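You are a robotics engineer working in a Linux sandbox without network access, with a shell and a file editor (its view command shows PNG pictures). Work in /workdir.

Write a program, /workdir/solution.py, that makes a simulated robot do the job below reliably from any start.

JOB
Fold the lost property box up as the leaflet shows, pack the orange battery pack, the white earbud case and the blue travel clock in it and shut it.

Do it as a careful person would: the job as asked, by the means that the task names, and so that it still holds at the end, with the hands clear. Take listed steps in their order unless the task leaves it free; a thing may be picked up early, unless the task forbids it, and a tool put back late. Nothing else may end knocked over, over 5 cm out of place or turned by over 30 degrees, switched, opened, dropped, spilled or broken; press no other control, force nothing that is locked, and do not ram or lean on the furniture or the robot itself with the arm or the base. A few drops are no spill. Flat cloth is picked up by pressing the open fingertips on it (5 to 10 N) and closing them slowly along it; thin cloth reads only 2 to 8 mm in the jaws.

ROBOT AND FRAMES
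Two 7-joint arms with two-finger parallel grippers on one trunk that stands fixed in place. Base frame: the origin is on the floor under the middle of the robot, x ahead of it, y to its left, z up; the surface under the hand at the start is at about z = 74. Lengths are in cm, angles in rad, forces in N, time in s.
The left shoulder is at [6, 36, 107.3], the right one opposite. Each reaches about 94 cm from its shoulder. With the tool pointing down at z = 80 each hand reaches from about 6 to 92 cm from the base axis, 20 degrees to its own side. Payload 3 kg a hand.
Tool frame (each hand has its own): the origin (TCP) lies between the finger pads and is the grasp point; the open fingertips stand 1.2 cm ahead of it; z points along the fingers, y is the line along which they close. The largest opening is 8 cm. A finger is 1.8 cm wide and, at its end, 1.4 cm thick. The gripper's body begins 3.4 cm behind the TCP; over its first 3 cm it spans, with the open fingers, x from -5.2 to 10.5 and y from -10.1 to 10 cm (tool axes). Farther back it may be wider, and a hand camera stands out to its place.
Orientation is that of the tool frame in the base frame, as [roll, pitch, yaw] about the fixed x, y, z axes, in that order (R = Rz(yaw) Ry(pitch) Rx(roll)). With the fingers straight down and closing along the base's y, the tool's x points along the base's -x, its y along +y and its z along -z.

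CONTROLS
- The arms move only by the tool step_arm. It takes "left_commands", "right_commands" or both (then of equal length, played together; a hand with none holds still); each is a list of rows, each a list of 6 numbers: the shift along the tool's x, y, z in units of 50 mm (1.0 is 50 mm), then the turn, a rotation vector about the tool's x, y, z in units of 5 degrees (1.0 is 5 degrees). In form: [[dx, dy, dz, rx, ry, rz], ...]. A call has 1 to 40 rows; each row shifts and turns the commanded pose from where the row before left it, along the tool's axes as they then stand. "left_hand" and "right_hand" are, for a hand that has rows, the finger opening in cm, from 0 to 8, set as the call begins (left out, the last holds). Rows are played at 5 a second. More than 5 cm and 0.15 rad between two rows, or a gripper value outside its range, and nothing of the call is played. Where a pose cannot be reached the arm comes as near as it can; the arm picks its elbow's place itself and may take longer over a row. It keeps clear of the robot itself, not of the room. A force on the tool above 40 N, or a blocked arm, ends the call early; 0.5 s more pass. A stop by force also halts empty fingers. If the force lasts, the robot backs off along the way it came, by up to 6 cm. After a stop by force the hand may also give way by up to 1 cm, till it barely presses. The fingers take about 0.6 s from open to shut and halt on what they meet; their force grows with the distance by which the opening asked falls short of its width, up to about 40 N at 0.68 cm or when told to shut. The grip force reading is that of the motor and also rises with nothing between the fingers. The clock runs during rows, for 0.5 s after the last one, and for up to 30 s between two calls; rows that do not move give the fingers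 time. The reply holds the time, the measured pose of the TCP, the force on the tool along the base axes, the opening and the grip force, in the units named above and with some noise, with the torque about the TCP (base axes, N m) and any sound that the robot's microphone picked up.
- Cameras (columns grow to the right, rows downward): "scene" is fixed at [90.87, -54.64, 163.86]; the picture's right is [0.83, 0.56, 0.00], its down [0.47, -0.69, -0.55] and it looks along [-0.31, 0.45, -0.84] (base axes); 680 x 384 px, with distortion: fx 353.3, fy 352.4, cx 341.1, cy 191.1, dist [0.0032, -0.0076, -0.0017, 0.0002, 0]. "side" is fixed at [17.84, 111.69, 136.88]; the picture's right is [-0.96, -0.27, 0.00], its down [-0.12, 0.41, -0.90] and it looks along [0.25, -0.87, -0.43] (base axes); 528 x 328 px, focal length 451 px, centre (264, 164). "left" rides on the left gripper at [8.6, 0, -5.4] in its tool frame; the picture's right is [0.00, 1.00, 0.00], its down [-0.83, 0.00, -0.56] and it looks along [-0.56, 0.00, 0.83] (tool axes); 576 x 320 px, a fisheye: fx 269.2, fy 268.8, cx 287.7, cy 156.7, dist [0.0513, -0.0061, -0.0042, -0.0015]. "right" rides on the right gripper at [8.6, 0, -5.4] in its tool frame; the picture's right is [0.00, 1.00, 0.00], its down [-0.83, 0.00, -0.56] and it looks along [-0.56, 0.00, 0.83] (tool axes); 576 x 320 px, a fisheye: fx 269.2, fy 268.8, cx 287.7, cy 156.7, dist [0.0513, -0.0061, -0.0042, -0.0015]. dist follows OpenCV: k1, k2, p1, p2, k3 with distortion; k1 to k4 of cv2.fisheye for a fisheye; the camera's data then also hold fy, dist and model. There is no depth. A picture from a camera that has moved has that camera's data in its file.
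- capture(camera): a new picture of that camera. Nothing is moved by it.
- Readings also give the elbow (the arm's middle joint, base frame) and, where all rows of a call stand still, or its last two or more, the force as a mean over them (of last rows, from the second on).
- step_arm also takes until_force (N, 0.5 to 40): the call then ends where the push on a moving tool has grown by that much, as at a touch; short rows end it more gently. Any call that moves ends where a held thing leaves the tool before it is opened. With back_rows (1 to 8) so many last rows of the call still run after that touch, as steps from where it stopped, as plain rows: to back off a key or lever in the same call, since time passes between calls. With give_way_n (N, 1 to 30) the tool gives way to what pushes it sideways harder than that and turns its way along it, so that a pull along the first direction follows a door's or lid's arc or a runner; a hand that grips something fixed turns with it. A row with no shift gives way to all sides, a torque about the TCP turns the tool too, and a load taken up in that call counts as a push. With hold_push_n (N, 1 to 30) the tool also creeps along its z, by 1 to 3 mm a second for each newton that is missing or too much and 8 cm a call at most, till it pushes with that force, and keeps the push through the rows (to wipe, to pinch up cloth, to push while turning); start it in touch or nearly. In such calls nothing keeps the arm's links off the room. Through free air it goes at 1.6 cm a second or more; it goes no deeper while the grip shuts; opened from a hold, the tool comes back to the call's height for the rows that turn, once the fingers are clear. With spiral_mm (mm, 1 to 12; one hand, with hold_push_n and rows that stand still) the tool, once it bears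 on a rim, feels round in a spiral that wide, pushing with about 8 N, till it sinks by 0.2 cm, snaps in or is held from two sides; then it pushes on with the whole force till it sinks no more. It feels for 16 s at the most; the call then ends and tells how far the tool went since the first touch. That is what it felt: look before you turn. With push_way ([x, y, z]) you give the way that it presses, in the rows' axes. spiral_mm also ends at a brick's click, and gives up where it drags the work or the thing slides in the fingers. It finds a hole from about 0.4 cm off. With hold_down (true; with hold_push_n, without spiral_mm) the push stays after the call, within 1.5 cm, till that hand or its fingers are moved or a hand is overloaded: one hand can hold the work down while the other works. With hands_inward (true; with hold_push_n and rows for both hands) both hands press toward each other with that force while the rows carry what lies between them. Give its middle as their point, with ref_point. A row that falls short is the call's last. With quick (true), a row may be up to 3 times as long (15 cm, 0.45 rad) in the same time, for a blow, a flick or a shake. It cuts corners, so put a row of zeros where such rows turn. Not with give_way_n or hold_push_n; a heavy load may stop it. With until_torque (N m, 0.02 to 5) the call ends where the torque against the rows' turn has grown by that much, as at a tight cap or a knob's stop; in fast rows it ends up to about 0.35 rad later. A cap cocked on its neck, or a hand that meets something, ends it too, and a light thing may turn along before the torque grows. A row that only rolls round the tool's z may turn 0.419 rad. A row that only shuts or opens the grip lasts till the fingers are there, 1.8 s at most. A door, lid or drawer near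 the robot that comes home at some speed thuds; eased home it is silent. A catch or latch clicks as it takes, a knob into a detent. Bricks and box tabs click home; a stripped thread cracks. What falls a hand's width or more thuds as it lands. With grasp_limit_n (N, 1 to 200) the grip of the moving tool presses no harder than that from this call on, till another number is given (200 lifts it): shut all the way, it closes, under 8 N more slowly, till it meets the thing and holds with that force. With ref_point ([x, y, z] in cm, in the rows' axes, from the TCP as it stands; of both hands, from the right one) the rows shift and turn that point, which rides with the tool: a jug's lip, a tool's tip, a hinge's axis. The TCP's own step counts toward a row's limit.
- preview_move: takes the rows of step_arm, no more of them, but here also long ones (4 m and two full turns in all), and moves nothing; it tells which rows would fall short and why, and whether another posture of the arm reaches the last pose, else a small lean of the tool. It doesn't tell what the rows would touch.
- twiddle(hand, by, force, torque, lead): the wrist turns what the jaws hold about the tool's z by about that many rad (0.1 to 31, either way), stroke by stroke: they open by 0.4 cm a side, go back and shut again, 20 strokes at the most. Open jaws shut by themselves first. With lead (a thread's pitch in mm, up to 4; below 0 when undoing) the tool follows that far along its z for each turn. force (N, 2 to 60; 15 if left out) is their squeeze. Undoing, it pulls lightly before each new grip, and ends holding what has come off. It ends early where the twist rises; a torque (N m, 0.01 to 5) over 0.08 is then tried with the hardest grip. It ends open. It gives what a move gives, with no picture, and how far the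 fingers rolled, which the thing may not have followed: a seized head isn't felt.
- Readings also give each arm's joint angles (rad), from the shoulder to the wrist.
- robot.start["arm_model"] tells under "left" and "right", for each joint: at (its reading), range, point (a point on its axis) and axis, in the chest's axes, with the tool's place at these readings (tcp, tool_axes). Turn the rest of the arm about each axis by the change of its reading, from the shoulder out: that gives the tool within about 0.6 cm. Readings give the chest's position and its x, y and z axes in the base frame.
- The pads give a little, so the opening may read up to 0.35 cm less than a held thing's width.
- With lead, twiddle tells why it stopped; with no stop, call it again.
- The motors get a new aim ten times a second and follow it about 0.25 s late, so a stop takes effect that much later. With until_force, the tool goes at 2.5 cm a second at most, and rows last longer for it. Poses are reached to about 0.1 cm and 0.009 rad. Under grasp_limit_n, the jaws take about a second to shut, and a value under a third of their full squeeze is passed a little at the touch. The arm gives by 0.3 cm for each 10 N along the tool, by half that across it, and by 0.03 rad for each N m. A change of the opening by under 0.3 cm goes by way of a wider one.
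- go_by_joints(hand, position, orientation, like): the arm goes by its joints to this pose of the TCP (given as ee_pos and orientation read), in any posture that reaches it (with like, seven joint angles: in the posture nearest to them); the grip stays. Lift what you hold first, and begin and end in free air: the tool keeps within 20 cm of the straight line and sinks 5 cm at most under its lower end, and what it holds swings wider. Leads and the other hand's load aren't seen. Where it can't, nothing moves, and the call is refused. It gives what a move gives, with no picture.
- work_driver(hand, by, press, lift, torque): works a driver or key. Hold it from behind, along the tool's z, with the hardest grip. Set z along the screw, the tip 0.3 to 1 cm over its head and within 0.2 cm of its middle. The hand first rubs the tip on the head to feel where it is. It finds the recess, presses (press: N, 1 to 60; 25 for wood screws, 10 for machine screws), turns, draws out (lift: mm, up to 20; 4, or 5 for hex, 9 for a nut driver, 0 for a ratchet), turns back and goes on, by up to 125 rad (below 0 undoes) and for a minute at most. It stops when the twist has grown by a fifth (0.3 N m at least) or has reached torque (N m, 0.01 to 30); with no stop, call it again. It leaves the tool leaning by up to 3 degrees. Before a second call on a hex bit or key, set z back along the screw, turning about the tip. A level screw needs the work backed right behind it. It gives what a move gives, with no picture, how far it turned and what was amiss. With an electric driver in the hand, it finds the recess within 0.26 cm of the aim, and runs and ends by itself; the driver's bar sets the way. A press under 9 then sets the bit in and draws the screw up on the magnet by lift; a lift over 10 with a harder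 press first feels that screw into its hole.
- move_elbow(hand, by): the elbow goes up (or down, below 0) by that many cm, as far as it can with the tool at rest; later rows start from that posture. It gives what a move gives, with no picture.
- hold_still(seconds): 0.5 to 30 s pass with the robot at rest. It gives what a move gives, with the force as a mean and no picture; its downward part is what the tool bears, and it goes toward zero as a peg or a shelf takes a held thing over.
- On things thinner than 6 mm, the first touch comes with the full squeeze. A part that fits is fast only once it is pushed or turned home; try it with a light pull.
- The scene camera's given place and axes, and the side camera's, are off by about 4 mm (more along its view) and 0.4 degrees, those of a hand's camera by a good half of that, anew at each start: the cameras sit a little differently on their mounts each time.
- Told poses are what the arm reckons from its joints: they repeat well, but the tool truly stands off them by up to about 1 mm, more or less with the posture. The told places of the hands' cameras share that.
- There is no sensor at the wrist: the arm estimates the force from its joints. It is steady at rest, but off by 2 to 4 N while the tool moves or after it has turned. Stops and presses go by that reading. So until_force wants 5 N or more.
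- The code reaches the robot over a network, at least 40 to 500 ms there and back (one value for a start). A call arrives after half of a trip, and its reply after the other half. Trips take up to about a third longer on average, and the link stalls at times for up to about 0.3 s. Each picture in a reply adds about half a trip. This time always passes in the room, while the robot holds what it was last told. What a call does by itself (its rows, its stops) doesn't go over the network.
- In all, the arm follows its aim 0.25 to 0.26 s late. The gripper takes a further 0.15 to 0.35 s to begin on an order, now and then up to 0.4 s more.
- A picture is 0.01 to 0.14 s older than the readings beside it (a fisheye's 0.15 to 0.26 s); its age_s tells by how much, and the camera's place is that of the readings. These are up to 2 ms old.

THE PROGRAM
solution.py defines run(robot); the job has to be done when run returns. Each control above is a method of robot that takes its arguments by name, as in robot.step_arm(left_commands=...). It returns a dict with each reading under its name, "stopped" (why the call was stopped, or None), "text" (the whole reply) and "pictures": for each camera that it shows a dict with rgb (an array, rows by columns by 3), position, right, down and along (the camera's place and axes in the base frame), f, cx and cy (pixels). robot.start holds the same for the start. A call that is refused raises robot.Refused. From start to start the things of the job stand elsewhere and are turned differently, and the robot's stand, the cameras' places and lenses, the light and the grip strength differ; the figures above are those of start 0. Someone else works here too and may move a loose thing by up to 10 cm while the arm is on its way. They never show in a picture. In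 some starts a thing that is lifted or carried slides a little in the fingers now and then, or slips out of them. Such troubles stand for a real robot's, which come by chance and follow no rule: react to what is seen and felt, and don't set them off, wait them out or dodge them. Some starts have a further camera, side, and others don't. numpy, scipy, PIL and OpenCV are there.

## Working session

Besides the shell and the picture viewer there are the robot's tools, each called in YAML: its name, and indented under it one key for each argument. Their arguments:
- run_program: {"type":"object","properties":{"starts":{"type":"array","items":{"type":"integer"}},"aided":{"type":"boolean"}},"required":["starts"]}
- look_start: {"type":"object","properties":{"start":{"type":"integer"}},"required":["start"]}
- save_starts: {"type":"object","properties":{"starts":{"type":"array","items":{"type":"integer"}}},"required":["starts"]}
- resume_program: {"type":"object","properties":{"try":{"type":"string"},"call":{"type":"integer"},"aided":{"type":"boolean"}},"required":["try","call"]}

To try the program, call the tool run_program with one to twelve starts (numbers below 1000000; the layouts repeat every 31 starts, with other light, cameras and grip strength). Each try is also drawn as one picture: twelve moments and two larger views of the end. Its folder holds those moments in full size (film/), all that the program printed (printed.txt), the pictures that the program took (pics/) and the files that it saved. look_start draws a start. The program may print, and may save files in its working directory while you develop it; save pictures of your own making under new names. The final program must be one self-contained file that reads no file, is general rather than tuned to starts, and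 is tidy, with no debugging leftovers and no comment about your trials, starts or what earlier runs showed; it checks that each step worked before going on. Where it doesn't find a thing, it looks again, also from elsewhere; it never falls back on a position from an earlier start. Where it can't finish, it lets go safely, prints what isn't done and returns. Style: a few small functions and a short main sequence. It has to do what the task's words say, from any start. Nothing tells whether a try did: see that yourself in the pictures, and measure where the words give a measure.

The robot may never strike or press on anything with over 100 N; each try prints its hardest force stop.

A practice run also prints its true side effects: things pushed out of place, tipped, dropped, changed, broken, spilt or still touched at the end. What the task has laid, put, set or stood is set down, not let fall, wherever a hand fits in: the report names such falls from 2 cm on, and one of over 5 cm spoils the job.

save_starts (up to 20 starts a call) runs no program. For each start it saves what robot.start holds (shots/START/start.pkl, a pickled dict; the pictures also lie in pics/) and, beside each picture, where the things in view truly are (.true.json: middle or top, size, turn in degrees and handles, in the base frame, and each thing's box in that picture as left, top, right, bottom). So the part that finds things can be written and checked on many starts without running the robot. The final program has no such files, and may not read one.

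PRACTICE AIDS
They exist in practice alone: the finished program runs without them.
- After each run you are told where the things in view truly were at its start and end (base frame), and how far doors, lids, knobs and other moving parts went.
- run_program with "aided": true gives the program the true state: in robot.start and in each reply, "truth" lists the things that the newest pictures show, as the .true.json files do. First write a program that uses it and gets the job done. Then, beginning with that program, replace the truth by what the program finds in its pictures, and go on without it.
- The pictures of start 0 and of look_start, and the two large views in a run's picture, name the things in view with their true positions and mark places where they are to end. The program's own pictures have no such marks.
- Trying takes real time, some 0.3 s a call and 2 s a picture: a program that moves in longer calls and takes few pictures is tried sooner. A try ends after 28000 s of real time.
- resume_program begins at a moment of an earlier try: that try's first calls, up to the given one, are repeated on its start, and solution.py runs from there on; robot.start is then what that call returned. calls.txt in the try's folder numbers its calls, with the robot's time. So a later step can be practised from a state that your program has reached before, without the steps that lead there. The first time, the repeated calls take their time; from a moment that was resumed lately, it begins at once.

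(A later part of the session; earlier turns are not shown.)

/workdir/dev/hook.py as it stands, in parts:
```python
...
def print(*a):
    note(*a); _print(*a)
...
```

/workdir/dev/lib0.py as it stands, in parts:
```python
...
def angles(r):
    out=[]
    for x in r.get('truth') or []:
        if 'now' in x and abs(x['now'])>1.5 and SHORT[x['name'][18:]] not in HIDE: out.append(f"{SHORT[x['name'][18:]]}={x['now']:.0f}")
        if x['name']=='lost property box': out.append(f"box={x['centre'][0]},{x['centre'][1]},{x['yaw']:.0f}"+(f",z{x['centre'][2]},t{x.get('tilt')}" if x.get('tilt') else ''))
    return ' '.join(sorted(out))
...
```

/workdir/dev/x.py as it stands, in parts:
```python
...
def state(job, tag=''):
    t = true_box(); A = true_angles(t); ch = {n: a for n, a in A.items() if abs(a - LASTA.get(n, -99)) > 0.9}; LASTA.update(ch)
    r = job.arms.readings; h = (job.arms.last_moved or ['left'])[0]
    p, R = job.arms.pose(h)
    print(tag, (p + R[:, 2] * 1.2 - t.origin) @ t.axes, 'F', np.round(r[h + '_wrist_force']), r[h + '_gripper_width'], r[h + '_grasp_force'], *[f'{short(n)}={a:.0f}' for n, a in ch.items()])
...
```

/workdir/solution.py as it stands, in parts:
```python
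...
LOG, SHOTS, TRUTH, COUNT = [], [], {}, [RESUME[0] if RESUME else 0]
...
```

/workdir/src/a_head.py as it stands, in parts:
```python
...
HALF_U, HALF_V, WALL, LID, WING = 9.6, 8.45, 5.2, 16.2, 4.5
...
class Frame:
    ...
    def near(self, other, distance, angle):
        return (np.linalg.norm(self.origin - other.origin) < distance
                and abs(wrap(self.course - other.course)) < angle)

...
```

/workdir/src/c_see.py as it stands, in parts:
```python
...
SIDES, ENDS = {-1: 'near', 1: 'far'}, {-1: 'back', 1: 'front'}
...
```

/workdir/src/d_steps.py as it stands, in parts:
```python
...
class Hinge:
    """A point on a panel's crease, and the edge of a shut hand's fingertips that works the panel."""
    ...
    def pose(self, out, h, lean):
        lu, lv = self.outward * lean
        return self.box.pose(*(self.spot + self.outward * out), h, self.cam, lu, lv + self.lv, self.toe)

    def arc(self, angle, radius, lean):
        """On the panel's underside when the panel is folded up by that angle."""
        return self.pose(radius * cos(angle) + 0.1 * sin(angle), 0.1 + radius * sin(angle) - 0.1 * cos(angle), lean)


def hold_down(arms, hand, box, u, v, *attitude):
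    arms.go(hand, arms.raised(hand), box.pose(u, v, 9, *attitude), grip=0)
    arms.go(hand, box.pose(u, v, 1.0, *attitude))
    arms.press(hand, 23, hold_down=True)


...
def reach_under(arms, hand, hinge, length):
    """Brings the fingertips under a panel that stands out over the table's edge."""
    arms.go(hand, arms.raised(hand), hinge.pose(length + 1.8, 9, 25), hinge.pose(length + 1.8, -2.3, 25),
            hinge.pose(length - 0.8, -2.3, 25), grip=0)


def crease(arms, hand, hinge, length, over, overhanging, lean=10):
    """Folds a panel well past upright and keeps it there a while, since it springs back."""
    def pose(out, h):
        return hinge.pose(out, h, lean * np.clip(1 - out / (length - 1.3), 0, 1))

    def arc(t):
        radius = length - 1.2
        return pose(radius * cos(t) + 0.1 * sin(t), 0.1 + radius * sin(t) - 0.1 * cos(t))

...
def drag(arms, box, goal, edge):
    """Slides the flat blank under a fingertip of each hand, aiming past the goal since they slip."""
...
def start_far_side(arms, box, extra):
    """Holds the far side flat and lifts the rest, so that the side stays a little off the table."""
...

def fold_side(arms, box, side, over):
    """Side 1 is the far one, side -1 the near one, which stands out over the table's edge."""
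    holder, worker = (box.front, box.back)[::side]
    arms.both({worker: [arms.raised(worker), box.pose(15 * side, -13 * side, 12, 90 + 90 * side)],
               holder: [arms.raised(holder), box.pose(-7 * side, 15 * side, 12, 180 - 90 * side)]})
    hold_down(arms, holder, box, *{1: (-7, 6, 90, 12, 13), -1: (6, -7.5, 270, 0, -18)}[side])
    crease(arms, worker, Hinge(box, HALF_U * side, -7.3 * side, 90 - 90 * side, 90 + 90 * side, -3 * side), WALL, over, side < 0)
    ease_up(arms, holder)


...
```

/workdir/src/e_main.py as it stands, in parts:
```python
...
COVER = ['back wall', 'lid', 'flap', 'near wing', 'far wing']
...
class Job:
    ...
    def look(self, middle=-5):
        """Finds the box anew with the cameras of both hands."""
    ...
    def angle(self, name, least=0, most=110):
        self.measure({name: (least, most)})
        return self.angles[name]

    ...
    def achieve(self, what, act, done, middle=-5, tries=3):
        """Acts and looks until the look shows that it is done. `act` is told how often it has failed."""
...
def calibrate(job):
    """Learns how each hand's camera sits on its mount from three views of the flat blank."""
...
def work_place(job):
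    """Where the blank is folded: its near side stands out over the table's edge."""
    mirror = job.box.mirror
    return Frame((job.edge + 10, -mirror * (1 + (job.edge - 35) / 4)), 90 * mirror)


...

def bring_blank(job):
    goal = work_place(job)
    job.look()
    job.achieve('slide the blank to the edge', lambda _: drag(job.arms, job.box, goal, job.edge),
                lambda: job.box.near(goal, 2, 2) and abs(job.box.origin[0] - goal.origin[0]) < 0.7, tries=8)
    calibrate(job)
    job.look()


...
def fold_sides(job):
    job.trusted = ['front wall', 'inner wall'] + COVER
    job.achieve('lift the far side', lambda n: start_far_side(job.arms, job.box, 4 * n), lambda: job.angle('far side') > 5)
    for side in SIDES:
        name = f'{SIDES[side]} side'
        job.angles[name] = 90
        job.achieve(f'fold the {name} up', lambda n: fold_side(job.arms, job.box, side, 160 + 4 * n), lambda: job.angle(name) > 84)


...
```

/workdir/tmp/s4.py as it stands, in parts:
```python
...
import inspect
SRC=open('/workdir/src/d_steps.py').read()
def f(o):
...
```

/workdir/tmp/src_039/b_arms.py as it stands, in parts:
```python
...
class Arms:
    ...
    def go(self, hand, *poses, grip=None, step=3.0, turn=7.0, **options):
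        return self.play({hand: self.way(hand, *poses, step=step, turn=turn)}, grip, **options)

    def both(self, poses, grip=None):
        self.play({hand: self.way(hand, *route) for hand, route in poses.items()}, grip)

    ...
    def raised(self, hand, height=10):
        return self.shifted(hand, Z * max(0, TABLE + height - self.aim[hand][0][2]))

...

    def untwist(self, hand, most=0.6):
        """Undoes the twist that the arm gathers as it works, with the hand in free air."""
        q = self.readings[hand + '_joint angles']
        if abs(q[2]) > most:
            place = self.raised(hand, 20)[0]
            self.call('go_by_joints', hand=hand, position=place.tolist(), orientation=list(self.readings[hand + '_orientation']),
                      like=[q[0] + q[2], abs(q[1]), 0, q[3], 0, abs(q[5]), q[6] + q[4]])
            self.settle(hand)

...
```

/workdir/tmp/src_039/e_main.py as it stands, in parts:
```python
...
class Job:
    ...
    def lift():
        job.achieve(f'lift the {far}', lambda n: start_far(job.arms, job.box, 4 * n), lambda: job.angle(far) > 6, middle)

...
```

```bash
cd /workdir && python3 - <<'E'
def sub(p,*pairs):
    s=open(p).read()
    for a,b in pairs:
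        assert s.count(a)==1,(a,s.count(a))
        s=s.replace(a,b)
    open(p,'w').write(s)
sub('src/b_arms.py',
('''    def untwist(self, hand, most=0.6):
        """Undoes the twist that the arm gathers as it works, with the hand in free air."""
        q = self.readings[hand + '_joint angles']
        if abs(q[2]) > most:
''','''    def untwist(self, hand, most=0.6, to=0.0):
        """Undoes the twist that the arm gathers as it works, and a wrist bent backward, with the hand in free air."""
        q = self.readings[hand + '_joint angles']
        if abs(q[2] - to) > most or q[5] < -0.4:
'''),
("like=[q[0] + q[2], abs(q[1]), 0, q[3]","like=[q[0] + q[2] - to, abs(q[1]), to, q[3]"))
sub('src/d_steps.py',
('''def fold_side(arms, box, side, over):
''','''def fold_side(arms, box, side, over, overhanging):
'''),
('''    hold_down(arms, holder, box, *{1: (-7, 6, 90, 12, 13), -1: (6, -7.5, 270, 0, -18)}[side])
    crease(arms, worker, Hinge(box, HALF_U * side, -7.3 * side, 90 - 90 * side, 90 + 90 * side, -3 * side), WALL, over, side < 0)
''','''    if side < 0:
        arms.untwist(worker, 0.25, np.interp(box.origin[0], [45, 65], [0.05, 0.65]))
    hold_down(arms, holder, box, *{1: (-7, 6, 90, 12, 13), -1: (7, -5, 285, 0, -19)}[side])
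    crease(arms, worker, Hinge(box, HALF_U * side, -7.3 * side, 90 - 90 * side, 90 + 90 * side, -2 - side), WALL, over, overhanging)
'''))
sub('src/e_main.py',
('''def bring_blank(job):
    goal = work_place(job)
    job.look()
    job.achieve('slide the blank to the edge', lambda _: drag(job.arms, job.box, goal, job.edge),
                lambda: job.box.near(goal, 2, 2) and abs(job.box.origin[0] - goal.origin[0]) < 0.7, tries=8)
    calibrate(job)
''','''def to_work_place(job):
    def is_there():
        return job.box.near(goal, 2, 2) and abs(job.box.origin[0] - goal.origin[0]) < 0.7

    goal = work_place(job)
    if not is_there():
        job.achieve('slide the blank to the edge', lambda _: drag(job.arms, job.box, goal, job.edge), is_there, tries=8)


def bring_blank(job):
    job.look()
    to_work_place(job)
    calibrate(job)
'''),
('''    job.trusted = ['front wall', 'inner wall'] + COVER
    job.achieve('lift the far side', lambda n: start_far_side(job.arms, job.box, 4 * n), lambda: job.angle('far side') > 5)
    for side in SIDES:
        name = f'{SIDES[side]} side'
        job.angles[name] = 90
        job.achieve(f'fold the {name} up', lambda n: fold_side(job.arms, job.box, side, 160 + 4 * n), lambda: job.angle(name) > 84)
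''','''    def lift(n):
        if n > 0:
            to_work_place(job)
        start_far_side(job.arms, job.box, 4 * n)

    def fold(n):
        overhanging = side < 0 and job.angles.get(name, 0) < 20
        if n > 0 and overhanging:
            to_work_place(job)
        fold_side(job.arms, job.box, side, 160 + 4 * n, overhanging)
        job.angles[name] = 90

    job.trusted = ['front wall', 'inner wall'] + COVER
    job.achieve('lift the far side', lift, lambda: job.angle('far side') > 5)
    for side in SIDES:
        name = f'{SIDES[side]} side'
        job.achieve(f'fold the {name} up', fold, lambda: job.angle(name) > 84)
'''))
E
for a in "35 1" "45 -1" "55 1"; do python3 dev/dryrun.py $a fold_sides | tail -6; done
cat > tmp/e33.py <<'E'
def body(job):
    arms=job.arms; job.edge=44.75; box=job.box; side=-1
    holder, worker = box.back, box.front
    arms.both({worker: [arms.raised(worker), box.pose(15 * side, -13 * side, 12, 90 + 90 * side)],
               holder: [arms.raised(holder), box.pose(-7 * side, 15 * side, 12, 180 - 90 * side)]})
    print(arms.readings['left_joint angles'])
    arms.untwist(worker, 0.2, 0.35); print(arms.readings['left_joint angles'], arms.readings['time'])
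    hold_down(arms, holder, box, 7, -5, 285, 0, -19); state(job,'hold')
    hinge=Hinge(box, -HALF_U, 7.3, 180, 0, -1); length=WALL
    reach_under(arms, worker, hinge, length); print(arms.readings['left_joint angles'])
    for t in range(-15, 91, 15):
        arms.go(worker, hinge.arc(t, length - np.interp(t, [0, 90], [0.8, 1.2]), np.interp(t, [0, 90], [25, 10])), step=1.5)
        state(job,str(t)); print('    FE z',[round(TRUTH[k]['centre'][2],1) for k in TRUTH if k.endswith('front wall') or k.endswith('box')], arms.readings['left_joint angles'][5])
E
python3 dev/x.py tmp/e33.py
```

```text
== edge 35 1
== edge 45 -1
== edge 55 1
```

resume_program:
  try: "054_start130"
  call: 117
  aided: true

```text
start 130: the program ran to its end; ended at 256 s after 15 calls; force stops 0; side effects: parcel is still touched; parcel right side is still touched; picture: runs/059_start130/film.png
truly, at the start (base frame, cm): lost property box middle [65.6, -3.0, 74.1], turned 178.0 degrees; orange battery pack middle [66.9, -49.6, 75.0], turned -17.0 degrees; lost property box inside top [65.6, -3.1, 74.2], turned 178.0 degrees; white earbud case middle [71.8, -37.5, 75.3], turned 125.0 degrees; blue travel clock middle [62.4, 25.5, 74.9], turned -118.0 degrees; lost property box right front ear middle [53.9, 8.7, 74.1], turned to -0.0 degrees (shut 90.0, open 0.0); lost property box right side middle [53.4, -2.5, 74.1], turned to -0.0 degrees (shut 90.0, open 0.0); lost property box wall top middle [66.1, 10.9, 74.1], turned to -0.0 degrees (shut 90.0, open 0.0); lost property box inner wall middle [66.3, 13.7, 74.1], turned to -0.0 degrees (shut 90.0, open 0.0); lost property box front wall middle [66.0, 8.1, 74.1], turned to -0.0 degrees (shut 90.0, open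 0.0); lost property box lid flap middle [64.3, -35.0, 74.1], turned to -0.0 degrees (shut 90.0, open 0.0); lost property box right lid wing middle [53.4, -24.6, 74.1], turned to 0.0 degrees (shut 90.0, open 0.0); lost property box lid middle [64.7, -24.7, 74.1], turned to 0.0 degrees (shut 90.0, open 0.0); lost property box right back ear middle [53.0, -13.5, 74.1], turned to 0.0 degrees (shut 90.0, open 0.0); lost property box left front ear middle [78.2, 7.7, 74.1], turned to -0.0 degrees (shut 90.0, open 0.0); lost property box left lid wing middle [76.0, -25.6, 74.1], turned to 0.0 degrees (shut 90.0, open 0.0)
truly, at the end (base frame, cm): lost property box middle [55.5, -3.2, 74.1], turned 178.0 degrees; orange battery pack middle [66.9, -49.6, 75.0], turned -17.0 degrees; lost property box inside top [55.5, -3.3, 74.2], turned 178.0 degrees; white earbud case middle [82.6, -37.3, 75.1], turned 178.0 degrees; blue travel clock middle [62.5, 39.4, 74.9], turned -90.0 degrees; lost property box right front ear middle [46.1, 8.3, 76.7], turned to 0.0 degrees (shut 90.0, open 0.0); lost property box right side middle [45.7, -2.8, 76.7], turned to 85.0 degrees (shut 90.0, open 0.0); lost property box left side middle [67.7, -3.6, 74.6], turned to 11.4 degrees (shut 90.0, open 0.0); lost property box left back ear middle [67.2, -14.6, 74.6], turned to 1.1 degrees (shut 90.0, open 0.0); lost property box back wall middle [55.1, -14.2, 74.1], turned to 0.3 degrees (shut 90.0, open 0.0); lost property box front wall middle [55.9, 7.9, 74.1], turned to 0.2 degrees (shut 90.0, open 0.0); lost property box wall top middle [56.0, 10.7, 74.1], turned to -0.0 degrees (shut 90.0, open 0.0); lost property box inner wall middle [56.1, 13.5, 74.1], turned to -0.0 degrees (shut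 90.0, open 0.0); lost property box left front ear middle [68.0, 7.5, 74.6], turned to 0.0 degrees (shut 90.0, open 0.0); lost property box left lid wing middle [66.0, -25.7, 74.1], turned to 1.3 degrees (shut 90.0, open 0.0); lost property box right back ear middle [45.3, -13.8, 76.7], turned to 0.0 degrees (shut 90.0, open 0.0)
truly, parts that move: lost property box right front ear turns from 90 (shut) to 0 (open) degrees: -0 at the start, -0 to -0 on the way, 0 at the end; lost property box right side turns from 90 (shut) to 0 (open) degrees: -0 at the start, -0 to 85 on the way, 85 at the end; lost property box wall top turns from 90 (shut) to 0 (open) degrees: -0 at the start, -0 to -0 on the way, -0 at the end; lost property box inner wall turns from 90 (shut) to 0 (open) degrees: -0 at the start, -0 to -0 on the way, -0 at the end; lost property box front wall turns from 90 (shut) to 0 (open) degrees: -0 at the start, -0 to 0.3 on the way, 0.2 at the end; lost property box lid flap turns from 90 (shut) to 0 (open) degrees: -0 at the start, -0 to 0.1 on the way, 0.1 at the end; lost property box right lid wing turns from 90 (shut) to 0 (open) degrees: 0 at the start, 0 to 0.2 on the way, 0.2 at the end; lost property box lid turns from 90 (shut) to 0 (open) degrees: 0 at the start, -0.3 to 4.7 on the way, -0.3 at the end
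[0.524, 0.047, 0.12, 2.627, -0.009, 0.468, -2.513]
[0.522, -0.127, 0.124, 2.601, 0.03, 0.67, -2.538] 237.4
hold [ 7.02 -5.06  0.45] F [-10.  -3.  23.] 0.0 29.6 FW=0 WT=-0 IW=-0 BW=0 lid=-0 flap=0 NS=1 NW=0 NBE=0 NFE=0 FS=11 FW=1 FBE=1 FFE=0
[0.585, 0.572, 0.113, 2.328, -1.876, 0.347, -0.663]
-15 [-14.82   7.27  -1.56] F [-4.  3. -6.] 0.0 29.5 NS=4
    FE z [74.1, 74.1] 0.34
0 [-14.92   7.29  -0.45] F [-3.  3. -8.] 0.0 29.3 NS=12
    FE z [74.1, 74.1] 0.337
15 [-14.96   6.99   0.86] F [-6.  3. -6.] 0.0 29.7 NS=22
    FE z [74.1, 74.1] 0.297
30 [-14.57   6.88   1.79] F [-5.  4. -6.] 0.0 29.1 NS=33
    FE z [74.1, 74.1] 0.253
45 [-13.94   6.97   2.76] F [-4.  2. -3.] 0.0 30.1 NS=46
    FE z [74.1, 74.1] 0.264
60 [-13.07   6.94   3.44] F [-4.  2. -4.] 0.0 29.8 NS=58
    FE z [74.1, 74.1] 0.25
75 [-12.08   7.02   3.79] F [-3.  2. -4.] 0.0 29.6 NS=71
    FE z [74.1, 74.1] 0.288
90 [-10.95   7.02   3.88] F [-4.  3. -4.] 0.0 29.8 NS=85
    FE z [74.1, 74.1] 0.3
```

```bash
cd /workdir; wc -l src/*.py; cat src/a_head.py; cat src/b_arms.py
```

```text
  120 src/a_head.py
  148 src/b_arms.py
  348 src/c_see.py
  362 src/d_steps.py
  470 src/e_main.py
 1448 total
"""Folds the lost property box as its leaflet shows, packs the three things and shuts it.

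Lengths are in cm and angles in degrees. Places on the box are (u, v, h): u across it, away from
the robot; v along it, from the lid toward the front wall; h above the table. The hand on the
side of the front wall is the box's front hand, the other one its back hand.
"""
import functools
import itertools
import math
import re

import cv2
import numpy as np
from scipy.optimize import least_squares
from scipy.spatial.transform import Rotation

X, Z = np.eye(3)[::2]
HANDS = ('left', 'right')
SIDE = {'left': 1, 'right': -1}
TABLE = 74.0                    # height of the table top
REACH = 78.0                    # level distance from the shoulder that an upright hand reaches well
FARTHEST = 88.5                 # and that the tip of a far-leaning hand reaches
TIP = (0, 0, 1.2)               # middle of the fingertips, in the tool frame
TOE = (-0.9, 0, 1.2)            # their edge on the side away from the camera
CAMERA = np.array([8.6, 0, -5.4])

HALF_U, HALF_V, WALL, LID, WING = 9.6, 8.45, 5.2, 16.2, 4.5
WING_U, WING_V = 9.2, -23.45
THINGS = {                      # length, width, height
    'orange battery pack': (8.2, 4.2, 2.0),
    'white earbud case': (5.8, 4.4, 2.2),
    'blue travel clock': (5.2, 5.2, 1.8),
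}


class Trouble(Exception):
    """A move or a look did not go as planned; the step may be tried again."""


class Unfinished(Exception):
    """A step could not be done."""


# ---------------------------------------------------------------- geometry

def vec(*values):
    return np.array(values, float)


def unit(v):
    return v / np.linalg.norm(v)


def sin(angle):
    return math.sin(math.radians(angle))


def cos(angle):
    return math.cos(math.radians(angle))


def tan(angle):
    return math.tan(math.radians(angle))


def heading(v):
    return math.degrees(math.atan2(v[1], v[0]))


def wrap(angle, middle=0, period=360):
    return (angle - middle + period / 2) % period + middle - period / 2


def spin(axis, angle):
    return Rotation.from_rotvec(unit(axis) * math.radians(angle)).as_matrix()


def turned(pose, point, axis, angle):
    R = spin(axis, angle)
    return point + R @ (pose[0] - point), R @ pose[1]


def shoulder(hand):
    return vec(6, 36 * SIDE[hand], TABLE)


class Frame:
    """Axes (u, v, h) on the table. They are mirrored where v points to the robot's right."""

    def __init__(self, origin, course):
        self.origin, self.course = vec(origin[0], origin[1], TABLE), course
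        v = vec(cos(course), sin(course), 0)
        self.mirror = 1 if v[1] > 0 else -1
        self.axes = np.column_stack([np.cross(v, Z) * self.mirror, v, Z])
        self.front, self.back = HANDS[::self.mirror]

    def point(self, u, v, h=0):
        return self.origin + self.axes @ vec(u, v, h)

    def place(self, local):
        return self.origin + np.asarray(local) @ self.axes.T

    def toward(self, other, share):
        return Frame(self.origin + (other.origin - self.origin) * share,
                     self.course + wrap(other.course - self.course) * share)

    def near(self, other, distance, angle):
        return (np.linalg.norm(self.origin - other.origin) < distance
                and abs(wrap(self.course - other.course)) < angle)

    def pose(self, u, v, h, cam=180, lu=0, lv=0, at=TIP):
        """The tool's point `at` on (u, v, h), its camera toward `cam`, leaning by lu and lv."""
        z = -unit(self.axes @ vec(tan(lu), tan(lv), 1))
        x = self.axes @ vec(cos(cam), sin(cam), 0)
        x = unit(x - z * (x @ z))
        R = np.column_stack([x, np.cross(z, x), z])
        return self.point(u, v, h) - R @ (vec(*at) * vec(1, self.mirror, 1)), R


BASE = Frame((0, 0), 90)


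# ---------------------------------------------------------------- moving the arms

def split(hand, R):
    """An orientation as a lean and a heading within the range of that hand's wrist."""
    axis = np.cross(-Z, R[:, 2])
    lean = axis * math.acos(min(1.0, -R[2, 2])) / max(np.linalg.norm(axis), 1e-9)
    return lean, wrap(heading(Rotation.from_rotvec(-lean).apply(R[:, 0])), 180 - 45 * SIDE[hand])


def between(hand, a, b, share):
    (lean_a, head_a), (lean_b, head_b) = split(hand, a[1]), split(hand, b[1])
    lean = Rotation.from_rotvec(lean_a + (lean_b - lean_a) * share).as_matrix()
    return a[0] + (b[0] - a[0]) * share, lean @ spin(Z, head_a + (head_b - head_a) * share) @ np.diag([1., -1, -1])


def rows_of(start, path):
    rows = []
    for (p, R), (q, S) in zip([start] + path, path):
        turn = Rotation.from_matrix(R.T @ S).as_rotvec(degrees=True)
        rows.append(np.r_[R.T @ (q - p) / 5, turn / 5].tolist())
    return rows


class Arms:
    """Plays paths of tool poses, each a (position, rotation) pair, and checks that they arrive."""

    def __init__(self, robot):
        self.robot, self.readings, self.clicks = robot, robot.start, 0
        self.aim, self.last_moved = {}, []
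        self.settle(*HANDS)

    def settle(self, *hands):
        self.aim.update({hand: self.pose(hand) for hand in hands})

    def pose(self, hand):
        R = Rotation.from_euler('xyz', self.readings[hand + '_orientation']).as_matrix()
        return vec(*self.readings[hand + '_ee_pos']), R

    def width(self, hand):
        return self.readings[hand + '_gripper_width']

    def call(self, name, **arguments):
        try:
            reply = getattr(self.robot, name)(**arguments)
        except self.robot.Refused as refusal:
            raise Trouble(f'{name} was refused: {refusal}') from None
        if 'left_ee_pos' in reply:
            self.readings = reply
        self.clicks += sum(line.count('click') for line in reply['text'].splitlines() if 'heard' in line)
        return reply

    def wait(self, seconds):
        self.call('hold_still', seconds=seconds)

    def way(self, hand, *poses, step=3.0, turn=7.0):
        """Rows from the present aim through the poses, slowing down before each."""
        a, path = self.aim[hand], []
        for b in poses:
            (lean_a, head_a), (lean_b, head_b) = split(hand, a[1]), split(hand, b[1])
            angle = math.hypot(math.degrees(np.linalg.norm(lean_b - lean_a)), head_b - head_a)
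            length = np.linalg.norm(b[0] - a[0])
            n = max(1, math.ceil(length / step), math.ceil(angle / turn))
            marks = list(range(1, n)) + ([n - 0.4, n - 0.1] if length / n > 1.2 else []) + [n]
            path += [between(hand, a, b, mark / n) for mark in marks]
            a = b
        return path

    def play(self, paths, grip=None, pressing=False, holding=False, slack=0.9, **options):
        """With `pressing`, the hands keep their aim beyond the place where they stand.

        With `holding`, the path is given up when something leaves the fingers.
        Returns whether it ended at a touch that `until_force` asked for.
        """
        self.last_moved = list(paths)
        while any(paths.values()):
            n = min(40, max(map(len, paths.values())))
            parts = {hand: (path + (path[-1:] or [self.aim[hand]]) * n)[:n] for hand, path in paths.items()}
            arguments = {hand + '_commands': rows_of(self.aim[hand], part) for hand, part in parts.items()}
            if grip is not None:
                arguments.update({hand + '_hand': float(min(grip, 8)) for hand in paths})
            stopped = self.call('step_arm', **arguments, **options)['stopped']
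            if stopped and 'as much as was asked' in stopped:
                self.settle(*paths)
                return True
            if stopped and (holding or 'left the tool' not in stopped):
                self.settle(*HANDS)
                raise Trouble(stopped)
            if stopped:
                self.settle(*paths)
                row = min(n, int(re.search(r'row (\d+)', stopped)[1]))
                paths = {hand: self.way(hand, parts[hand][row - 1]) + path[row:] for hand, path in paths.items()}
                continue
            self.aim.update({hand: part[-1] for hand, part in parts.items()})
            miss, hand = max((np.linalg.norm(self.aim[hand][0] - self.pose(hand)[0]), hand) for hand in paths)
            if miss > slack:
                self.settle(*HANDS)
                raise Trouble(f'the {hand} hand fell short by {miss:.1f} cm')
            paths = {hand: path[n:] for hand, path in paths.items()}
        if not pressing:
            self.settle(*paths)
        return False

    def go(self, hand, *poses, grip=None, step=3.0, turn=7.0, **options):
        return self.play({hand: self.way(hand, *poses, step=step, turn=turn)}, grip, **options)

    def both(self, poses, grip=None):
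        self.play({hand: self.way(hand, *route) for hand, route in poses.items()}, grip)

    def grip(self, hand, opening, **options):
        self.play({hand: [self.aim[hand]] * 5}, opening, **options)
        return self.width(hand)

    def shifted(self, hand, by):
        return self.aim[hand][0] + by, self.aim[hand][1]

    def raised(self, hand, height=10):
        return self.shifted(hand, Z * max(0, TABLE + height - self.aim[hand][0][2]))

    def press(self, hand, force, rows=4, **options):
        down = self.aim[hand][1].T @ -Z
        self.play({hand: [self.aim[hand]] * rows}, slack=2.5, hold_push_n=force, push_way=down.tolist(), **options)

    def untwist(self, hand, most=0.6, to=0.0):
        """Undoes the twist that the arm gathers as it works, and a wrist bent backward, with the hand in free air."""
        q = self.readings[hand + '_joint angles']
        if abs(q[2] - to) > most or q[5] < -0.4:
            place = self.raised(hand, 20)[0]
            self.call('go_by_joints', hand=hand, position=place.tolist(), orientation=list(self.readings[hand + '_orientation']),
                      like=[q[0] + q[2] - to, abs(q[1]), to, q[3], 0, abs(q[5]), q[6] + q[4]])
            self.settle(hand)

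    def aside(self, *hands):
        """Raises the hands and takes them out to their own sides."""
        self.both({hand: [self.raised(hand, 15), BASE.pose(48, 44 * SIDE[hand], 24)] for hand in hands})

    def back_off(self):
        """Lets go of any card and draws both hands out along their fingers, the working one first."""
        for hand in sorted(HANDS, key=lambda hand: hand not in self.last_moved):
            for move in (lambda: self.grip(hand, max(2.5, self.width(hand) + 0.9), grasp_limit_n=200),
                         lambda: self.go(hand, self.shifted(hand, -self.aim[hand][1][:, 2] * 5), step=1, slack=3),
                         lambda: self.untwist(hand, 1.6),
                         lambda: self.go(hand, self.raised(hand, 15))):
                try:
                    move()
                except Trouble as trouble:
                    print(f'while backing off: {trouble}')
```

```bash
cd /workdir; cat src/d_steps.py
```

```text
# ---------------------------------------------------------------- handling the card

class Hinge:
    """A point on a panel's crease, and the edge of a shut hand's fingertips that works the panel."""

    def __init__(self, box, u, v, outward, cam, lv=0):
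        self.box, self.spot, self.cam, self.lv = box, vec(u, v), cam, lv
        self.outward = vec(cos(outward), sin(outward))
        self.toe = (-0.9 * cos(outward - cam), 0, 1.2)

    def pose(self, out, h, lean):
        lu, lv = self.outward * lean
        return self.box.pose(*(self.spot + self.outward * out), h, self.cam, lu, lv + self.lv, self.toe)

    def arc(self, angle, radius, lean):
        """On the panel's underside when the panel is folded up by that angle."""
        return self.pose(radius * cos(angle) + 0.1 * sin(angle), 0.1 + radius * sin(angle) - 0.1 * cos(angle), lean)


def hold_down(arms, hand, box, u, v, *attitude):
    arms.go(hand, arms.raised(hand), box.pose(u, v, 9, *attitude), grip=0)
    arms.go(hand, box.pose(u, v, 1.0, *attitude))
    arms.press(hand, 23, hold_down=True)


def ease_up(arms, hand):
    arms.go(hand, arms.shifted(hand, Z * 2.5), step=0.3, slack=2.5)
    arms.go(hand, arms.raised(hand, 12))


def pinch(arms, hand, pose_at, height, opening, thickness):
    """Comes down over an upright wall and grips it."""
    arms.go(hand, arms.raised(hand), pose_at(9), grip=opening)
    arms.go(hand, pose_at(height))
    width = arms.grip(hand, 0, grasp_limit_n=200)
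    if not thickness[0] < width < thickness[1]:
        raise Trouble(f'the {hand} hand holds {width:.2f} cm where it expected a wall')


def pinch_side(arms, hand, box, side, end, flare=0):
    def pose_at(h):
        return box.pose(side * (HALF_U + (h - 0.1) * tan(flare)), 5.8 * end, h, 180 - 90 * end, flare * side, 26 * end)
    pinch(arms, hand, pose_at, 3.2, 4.5, (0.05, 0.5))


def pinch_front(arms, box, lean=0):
    pinch(arms, box.front, lambda h: box.pose(0, 8.2, h, 180, lean), 3.0, 4, (0.4, 1.0))


def let_go(arms, hand, opening=4):
    arms.grip(hand, opening)
    arms.go(hand, arms.raised(hand, 12))


def tipping(arms, hand, box, u, angle):
    """The path of a hand that holds the box and tips it about the line at u on the table."""
    axis = np.cross(Z, box.axes[:, 0] * np.sign(u))
    return [turned(arms.aim[hand], box.point(u, 0), axis, t) for t in np.linspace(0, angle, 2 + int(angle / 3))]


def reach_under(arms, hand, hinge, length):
    """Brings the fingertips under a panel that stands out over the table's edge."""
    arms.go(hand, arms.raised(hand), hinge.pose(length + 1.8, 9, 25), hinge.pose(length + 1.8, -2.3, 25),
            hinge.pose(length - 0.8, -2.3, 25), grip=0)


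def crease(arms, hand, hinge, length, over, overhanging, lean=10):
    """Folds a panel well past upright and keeps it there a while, since it springs back."""
    def pose(out, h):
        return hinge.pose(out, h, lean * np.clip(1 - out / (length - 1.3), 0, 1))

    def arc(t):
        radius = length - 1.2
        return pose(radius * cos(t) + 0.1 * sin(t), 0.1 + radius * sin(t) - 0.1 * cos(t))

    if overhanging:
        reach_under(arms, hand, hinge, length)
        rise = [hinge.arc(t, length - np.interp(t, [0, 90], [0.8, 1.2]), np.interp(t, [0, 90], [25, lean]))
                for t in range(-15, 91, 15)]
    else:
        arms.go(hand, arms.raised(hand), pose(length + 0.8, 9), pose(length + 0.8, 0.45), grip=0)
        rise = [pose((length - 0.1) * cos(t), max(0.45, length * sin(t) - 1.1)) for t in range(15, 86, 10)]
    arms.go(hand, *rise, step=1.5)
    arms.go(hand, *map(arc, np.linspace(90, over, 9)), step=1.0)
    arms.wait(5)
    arms.go(hand, *map(arc, np.linspace(over, 70, 7)), pose(length - 1.3, length - 1), pose(length - 1.3, 10), step=1.5)


def leaning_in(hand, point, cam):
    """A pose with the fingertips on the point, leaning toward the shoulder where it is far out."""
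    away = (point - shoulder(hand))[:2]
    lean = min(25.0, max(0.0, np.linalg.norm(away) - REACH) * 2.8)
    return BASE.pose(point[0], point[1], point[2] - TABLE, cam, *(-unit(away) * lean))


def drag_spot(hand, box, goal, v, edge):
    def room(u):
        ends = [frame.point(u, v) for frame in (box, goal)]
        return min(min(p[0] - edge, REACH + 3 - np.linalg.norm(p - shoulder(hand))) for p in ends) - 0.3 * abs(u)
    return max(range(-6, 7, 2), key=room), v


def drag(arms, box, goal, edge):
    """Slides the flat blank under a fingertip of each hand, aiming past the goal since they slip."""
    lanes = {box.front: 5.5, box.back: -25.5}
    length = max(np.linalg.norm(box.point(0, v) - goal.point(0, v)) for v in lanes.values())
    goal = box.toward(goal, 1 + 2 / max(length, 4))
    spots = {hand: drag_spot(hand, box, goal, v, edge) for hand, v in lanes.items()}

    def poses(frame, h):
        return {hand: leaning_in(hand, frame.point(*spot, h), 180) for hand, spot in spots.items()}

    arms.both({hand: [arms.raised(hand, 15), poses(box, 14)[hand], poses(box, 0.8)[hand]] for hand in spots}, grip=0)
    arms.play({hand: arms.way(hand, pose, step=0.1) for hand, pose in poses(box, -0.05).items()}, pressing=True)
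    path = [poses(box.toward(goal, share), -0.05) for share in np.linspace(0, 1, 7 + int(length / 0.3))]
    arms.play({hand: [step[hand] for step in path] for hand in spots}, pressing=True)
    arms.both({hand: [arms.shifted(hand, Z * 3)] for hand in spots})


def carry_box(arms, hand, box, goal):
    """Slides the box to the goal by the wall that the hand holds."""
    angle, shift = wrap(goal.course - box.course), goal.origin - box.origin
    n = 2 + int(max(np.linalg.norm(shift), abs(angle)) / 2)
    path = []
    for k in range(1, n + 1):
        share = (1 - cos(180 * k / n)) / 2
        p, R = turned(arms.aim[hand], box.origin, Z, angle * share)
        path.append((p + shift * share + Z * 0.15 * min(1, 5 * share, 5 - 5 * share), R))
    arms.play({hand: path})


# ---------------------------------------------------------------- the folds

def start_far_side(arms, box, extra):
    """Holds the far side flat and lifts the rest, so that the side stays a little off the table."""
    front, back = box.front, box.back
    arms.both({front: [arms.raised(front), box.pose(-10, 14, 13, 90)], back: [arms.raised(back), box.pose(10, -14, 13, 230)]})
    hinge, length = Hinge(box, HALF_U, 3, 180, 0), 2 * HALF_U + WALL
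    reach_under(arms, front, hinge, length)
    hold_down(arms, back, box, HALF_U + 2.7, -7, 250, 10, -8)
    lift = [hinge.arc(t, length - 0.8, 25) for t in np.linspace(-4, 36 + extra, 14)]
    arms.go(front, *lift)
    arms.wait(3)
    arms.go(front, *lift[:3:-1], hinge.pose(length + 3, 2, 25))
    ease_up(arms, back)


def fold_side(arms, box, side, over, overhanging):
    """Side 1 is the far one, side -1 the near one, which stands out over the table's edge."""
    holder, worker = (box.front, box.back)[::side]
    arms.both({worker: [arms.raised(worker), box.pose(15 * side, -13 * side, 12, 90 + 90 * side)],
               holder: [arms.raised(holder), box.pose(-7 * side, 15 * side, 12, 180 - 90 * side)]})
    if side < 0:
        arms.untwist(worker, 0.25, np.interp(box.origin[0], [45, 65], [0.05, 0.65]))
    hold_down(arms, holder, box, *{1: (-7, 6, 90, 12, 13), -1: (7, -5, 285, 0, -19)}[side])
    crease(arms, worker, Hinge(box, HALF_U * side, -7.3 * side, 90 - 90 * side, 90 + 90 * side, -2 - side), WALL, over, overhanging)
    ease_up(arms, holder)


def fold_ear(arms, box, side, end, over):
    """Swings an ear in while the other hand steadies the side that it hangs on."""
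    worker, holder = (box.front, box.back)[::end]
    cam = 180 - 70 * end

    def pose(t, gap, h=3.0):
        facing = cos(cam) * side * cos(t) + sin(cam) * end * sin(t)
        off = gap + 0.1 + 0.9 * abs(facing) + 1.8 * math.sqrt(max(0, 1 - facing ** 2))
        return box.pose(side * (9.85 - 4 * sin(t) + off * cos(t)), end * (8.03 + 4 * cos(t) + off * sin(t)), h, cam,
                        np.interp(t, [0, 60], [-8, 0]) if side > 0 else 0, 10 * end)

    arms.go(worker, arms.raised(worker), pose(-25, 1.5, 10), grip=0)
    pinch_side(arms, holder, box, side, -end, 5)
    arms.go(worker, pose(-25, 1.5))
    arms.go(worker, *[pose(t, 0) for t in np.linspace(-12, over, 14)], step=1.2)
    arms.wait(5)
    arms.go(worker, *[pose(t, 0.3) for t in np.linspace(over, 55, 7)], step=1.5)
    arms.go(worker, arms.raised(worker, 12))
    let_go(arms, holder)


def scoop(arms, hand, holder, box, hinge, length):
    """The holder tips the box, so that the other hand gets under the end of a flat panel."""
    up = tipping(arms, holder, box, -HALF_U, 18)
    arms.go(hand, arms.raised(hand, 12), hinge.pose(length + 3, 12, 28), hinge.pose(length + 3, 2.6, 28), grip=0)
    arms.play({holder: up})
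    arms.go(hand, hinge.pose(length - 1.2, 2.6, 28))
    arms.play({holder: up[::-1]})


def raise_front_wall(arms, box):
    hinge = Hinge(box, 7, HALF_V, 90, 90)
    scoop(arms, box.front, box.back, box, hinge, 10.65)
    arms.go(box.front, *[hinge.arc(t, 9.75 - t / 180, 28 - t / 9) for t in range(22, 93, 7)], step=1.5)
    arms.wait(3)
    arms.go(box.front, hinge.pose(9, 9, 10), step=1.5)


def roll_inner_wall(arms, box):
    """One finger backs the front wall while the other rolls the inner wall over and down."""
    def pose(v, h, lean, opening=5.6):
        return box.pose(-1, v, h, 180, 0, lean, (0, (opening - 0.4) / 2, 1.2))

    hand = box.front
    arms.go(hand, arms.raised(hand, 13), pose(26, 12, 20), pose(26, 2.5, 43), grip=5.6)
    for place in ((18, 2.5, 43), (15, 4.6, 43), (12, 4.8, 43), (10, 4.5, 43), (8.65, 4.2, 43), (8.65, 3.9, 31), (8.65, 3.6, 20)):
        arms.go(hand, pose(*place), step=1.0, turn=4)
    for place in ((8.65, 3.1, 15, 5.1), (8.65, 2.6, 10, 4.6), (8.65, 2.2, 7, 4.0), (8.65, 1.9, 5, 3.4),
                  (8.65, 1.9, 2, 2.6), (8.6, 1.9, 0, 1.8), (8.6, 1.9, 0, 1.1)):
        path = [between(hand, arms.aim[hand], pose(*place), share) for share in (1 / 3, 2 / 3, 1, 1)]
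        arms.play({hand: path}, place[3], grasp_limit_n=25)
    arms.grip(hand, 0, grasp_limit_n=30)


def press_tabs_home(arms, box, clicks):
    """The fingers push the double wall down, and slide on till the palm presses it, till the tabs click."""
    hand = box.front
    for depth in (0.5, 0.25, 0.1, 0.1):
        arms.grip(hand, 0, grasp_limit_n=5)
        try:
            arms.go(hand, box.pose(-1, 8.2, depth), step=0.05, pressing=True, slack=2.5)
            if arms.clicks < clicks:
                arms.wait(6)
            arms.go(hand, (arms.pose(hand)[0], arms.aim[hand][1]), step=0.15)
        except Trouble as trouble:
            print(f'pressing the tabs home: {trouble}')
        if arms.clicks >= clicks:
            break
        arms.grip(hand, 0, grasp_limit_n=200)
    let_go(arms, hand, 3)


def raise_back_wall(arms, box):
    """Swings the back wall up with the lid on it, while the front hand holds the front wall."""
    hinge, length = Hinge(box, 6, -HALF_V, 270, 270), 25.95
    pinch_front(arms, box)
    scoop(arms, box.back, box.front, box, hinge, length)
    sweep = [hinge.arc(t, length - 1.3 - t / 75, 28 + t * 14 / 90) for t in range(10, 91, 10)]
    arms.go(box.back, *sweep, step=2)
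    arms.wait(4)
    arms.go(box.back, *sweep[:0:-1], hinge.pose(30, 9, 32), hinge.pose(30, 26, 30), step=2)
    let_go(arms, box.front)


def fold_flap(arms, box, rise):
    """Grips the flap of the raised lid and folds it while laying the lid back on the table."""
    def pose(rise, angle, out=2.8):
        v = -HALF_V - 21.35 * cos(rise) - out * cos(rise + angle)
        return box.pose(0, v, 0.1 + 21.35 * sin(rise) + out * sin(rise + angle), 180, 0, rise + angle - 90)

    hand = box.back
    pinch_front(arms, box)
    arms.go(hand, pose(rise, 0, 8), grip=8)
    arms.go(hand, pose(rise, 0))
    if arms.grip(hand, 0) < 0.05:
        raise Trouble('the flap is not between the fingers')
    arms.go(hand, *[pose(rise + (2 - rise) * k, 120 * k) for k in np.linspace(0, 1, 12)], holding=True)
    arms.wait(5)
    arms.go(hand, pose(2, 105), pose(2, 90), pose(2, 75))
    arms.grip(hand, 5)
    arms.go(hand, pose(2, 75, 9), arms.raised(hand, 14))
    let_go(arms, box.front)


def start_far_wing(arms, box, extra):
    """Holds the far wing flat and tips the box, so that the wing stays a little off the table."""
    pinch_front(arms, box, -10)
    hold_down(arms, box.back, box, WING_U + 2.3, WING_V, 250, 10, -8)
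    up = tipping(arms, box.front, box, 9.5, 43 + extra)
    arms.play({box.front: up})
    arms.wait(3)
    arms.play({box.front: up[::-1]})
    ease_up(arms, box.back)
    let_go(arms, box.front)


def fold_wing(arms, box, side, over):
    front, back = box.front, box.back
    cam = 90 + 90 * side
    arms.both({back: [arms.raised(back, 13), box.pose(13 * side, WING_V - 12, 14, cam)],
               front: [arms.raised(front, 13), box.pose(-6.5 * side, WING_V + 13, 13, 110)]})
    hold_down(arms, front, box, *{1: (-6, -15.3, 135, -4, 6), -1: (7, -16, 100, 6, 10)}[side])
    crease(arms, back, Hinge(box, WING_U * side, WING_V - 3, 90 - 90 * side, cam, -3), WING, over, side < 0, 16 - 3 * side)
    ease_up(arms, front)


def lid_point(angle, out, off=0.0):
    """(v, h) on the lid when it has swung by that angle; the back wall stands up first."""
    wall = min(90, 0.76 * angle)
    return vec(-HALF_V - 5.23 * cos(wall) - out * cos(angle) - off * sin(angle),
               0.1 + 5.23 * sin(wall) + out * sin(angle) - off * cos(angle))


def behind_lid(box, angle, gap=0.1):
    lu = np.interp(angle, [130, 157], [0, 8])
    out, lean = np.interp(angle, [72, 100, 135], [10, 12, 12.5]), np.interp(angle, [100, 150, 170], [42, 35, 31])
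    return box.pose(2, *lid_point(angle, out, gap), 270, lu, -lean, TOE)


def lift_lid(arms, box, start):
    """The front hand lifts the lid by its flap, and the back hand takes it over."""
    def on_flap(angle, out=2.9):
        way = angle + np.interp(angle, [2, 30], [88, 68])
        return box.pose(-3, *(lid_point(angle, LID) + out * vec(-cos(way), sin(way))), 180, 0, way - 90, (0, 0, 0))

    front, back = box.front, box.back
    arms.aside(back)
    arms.go(front, arms.raised(front, 15), on_flap(start, 13), grip=8)
    arms.go(front, on_flap(start))
    if arms.grip(front, 0) < 0.05:
        raise Trouble('the flap is not between the fingers')
    arms.go(front, *map(on_flap, np.linspace(start, 80, 13)), holding=True)
    arms.go(back, behind_lid(box, 80, 14), behind_lid(box, 80, 0.3), grip=0)
    arms.grip(front, 3)
    arms.go(front, on_flap(80, 10))
    swing_lid(arms, box, [behind_lid(box, t) for t in np.linspace(80, 135, 10)])


def take_up_lid(arms, box):
    """For a lid that has sprung back half way: the back wall has to stand before the wings come down."""
    def behind_wall(gap, h):
        return box.pose(2, -HALF_V - gap, h, 270, 0, -42, TOE)

    arms.aside(box.back)
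    arms.go(box.back, behind_wall(16, 14), behind_wall(8, 4.4), grip=0)
    swing_lid(arms, box, [behind_wall(4, 4.4), behind_wall(0.2, 4.4), behind_wall(0.2, 5.6), behind_lid(box, 135)])


def swing_lid(arms, box, path):
    """The back hand swings the lid on, while the front hand keeps the box from sliding."""
    def before_wall(gap):
        return box.pose(0, 8.65 + gap, 4.2, 90, 0, 30, TOE)

    arms.go(box.front, box.pose(0, 14, 22, 135, 0, 30), box.pose(0, 14, 12, 90, 0, 30), before_wall(3), before_wall(0), grip=7)
    arms.go(box.back, *path, step=1.2)
    arms.go(box.front, before_wall(6))


def tuck_flap(arms, box):
    """The front hand bends the flap in while the back hand lowers the lid."""
    def toe(v, h):
        return box.pose(-1.5, v, h, 90, -10, 36, TOE)

    front, back = box.front, box.back
    arms.go(front, toe(16, 10), grip=0)
    arms.go(back, *[behind_lid(box, t) for t in np.linspace(135, 157, 6)], step=2)
    arms.go(front, toe(11, 9.8), toe(9, 9.2), toe(7.5, 8.6), toe(6.2, 8.4), step=0.7)
    angles, marks = np.linspace(157, 167, 8), [157, 164, 167]
    arms.play({back: [behind_lid(box, t) for t in angles],
               front: [toe(np.interp(t, marks, [6.2, 6.6, 7.0]), np.interp(t, marks, [8.4, 7.3, 7.0])) for t in angles]})
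    arms.go(front, toe(19, 13))
    arms.go(back, *[behind_lid(box, t) for t in np.linspace(167, 171, 4)])
    ease_up(arms, back)


def press_lid(arms, box):
    hand = box.front
    arms.go(hand, arms.raised(hand, 14), box.pose(0, 5.8, 13, 90), box.pose(0, 5.8, 9, 90), grip=0)
    arms.go(hand, box.pose(0, 5.8, 5.35, 90), step=0.2, until_force=20)
    arms.wait(2)
    ease_up(arms, hand)
```

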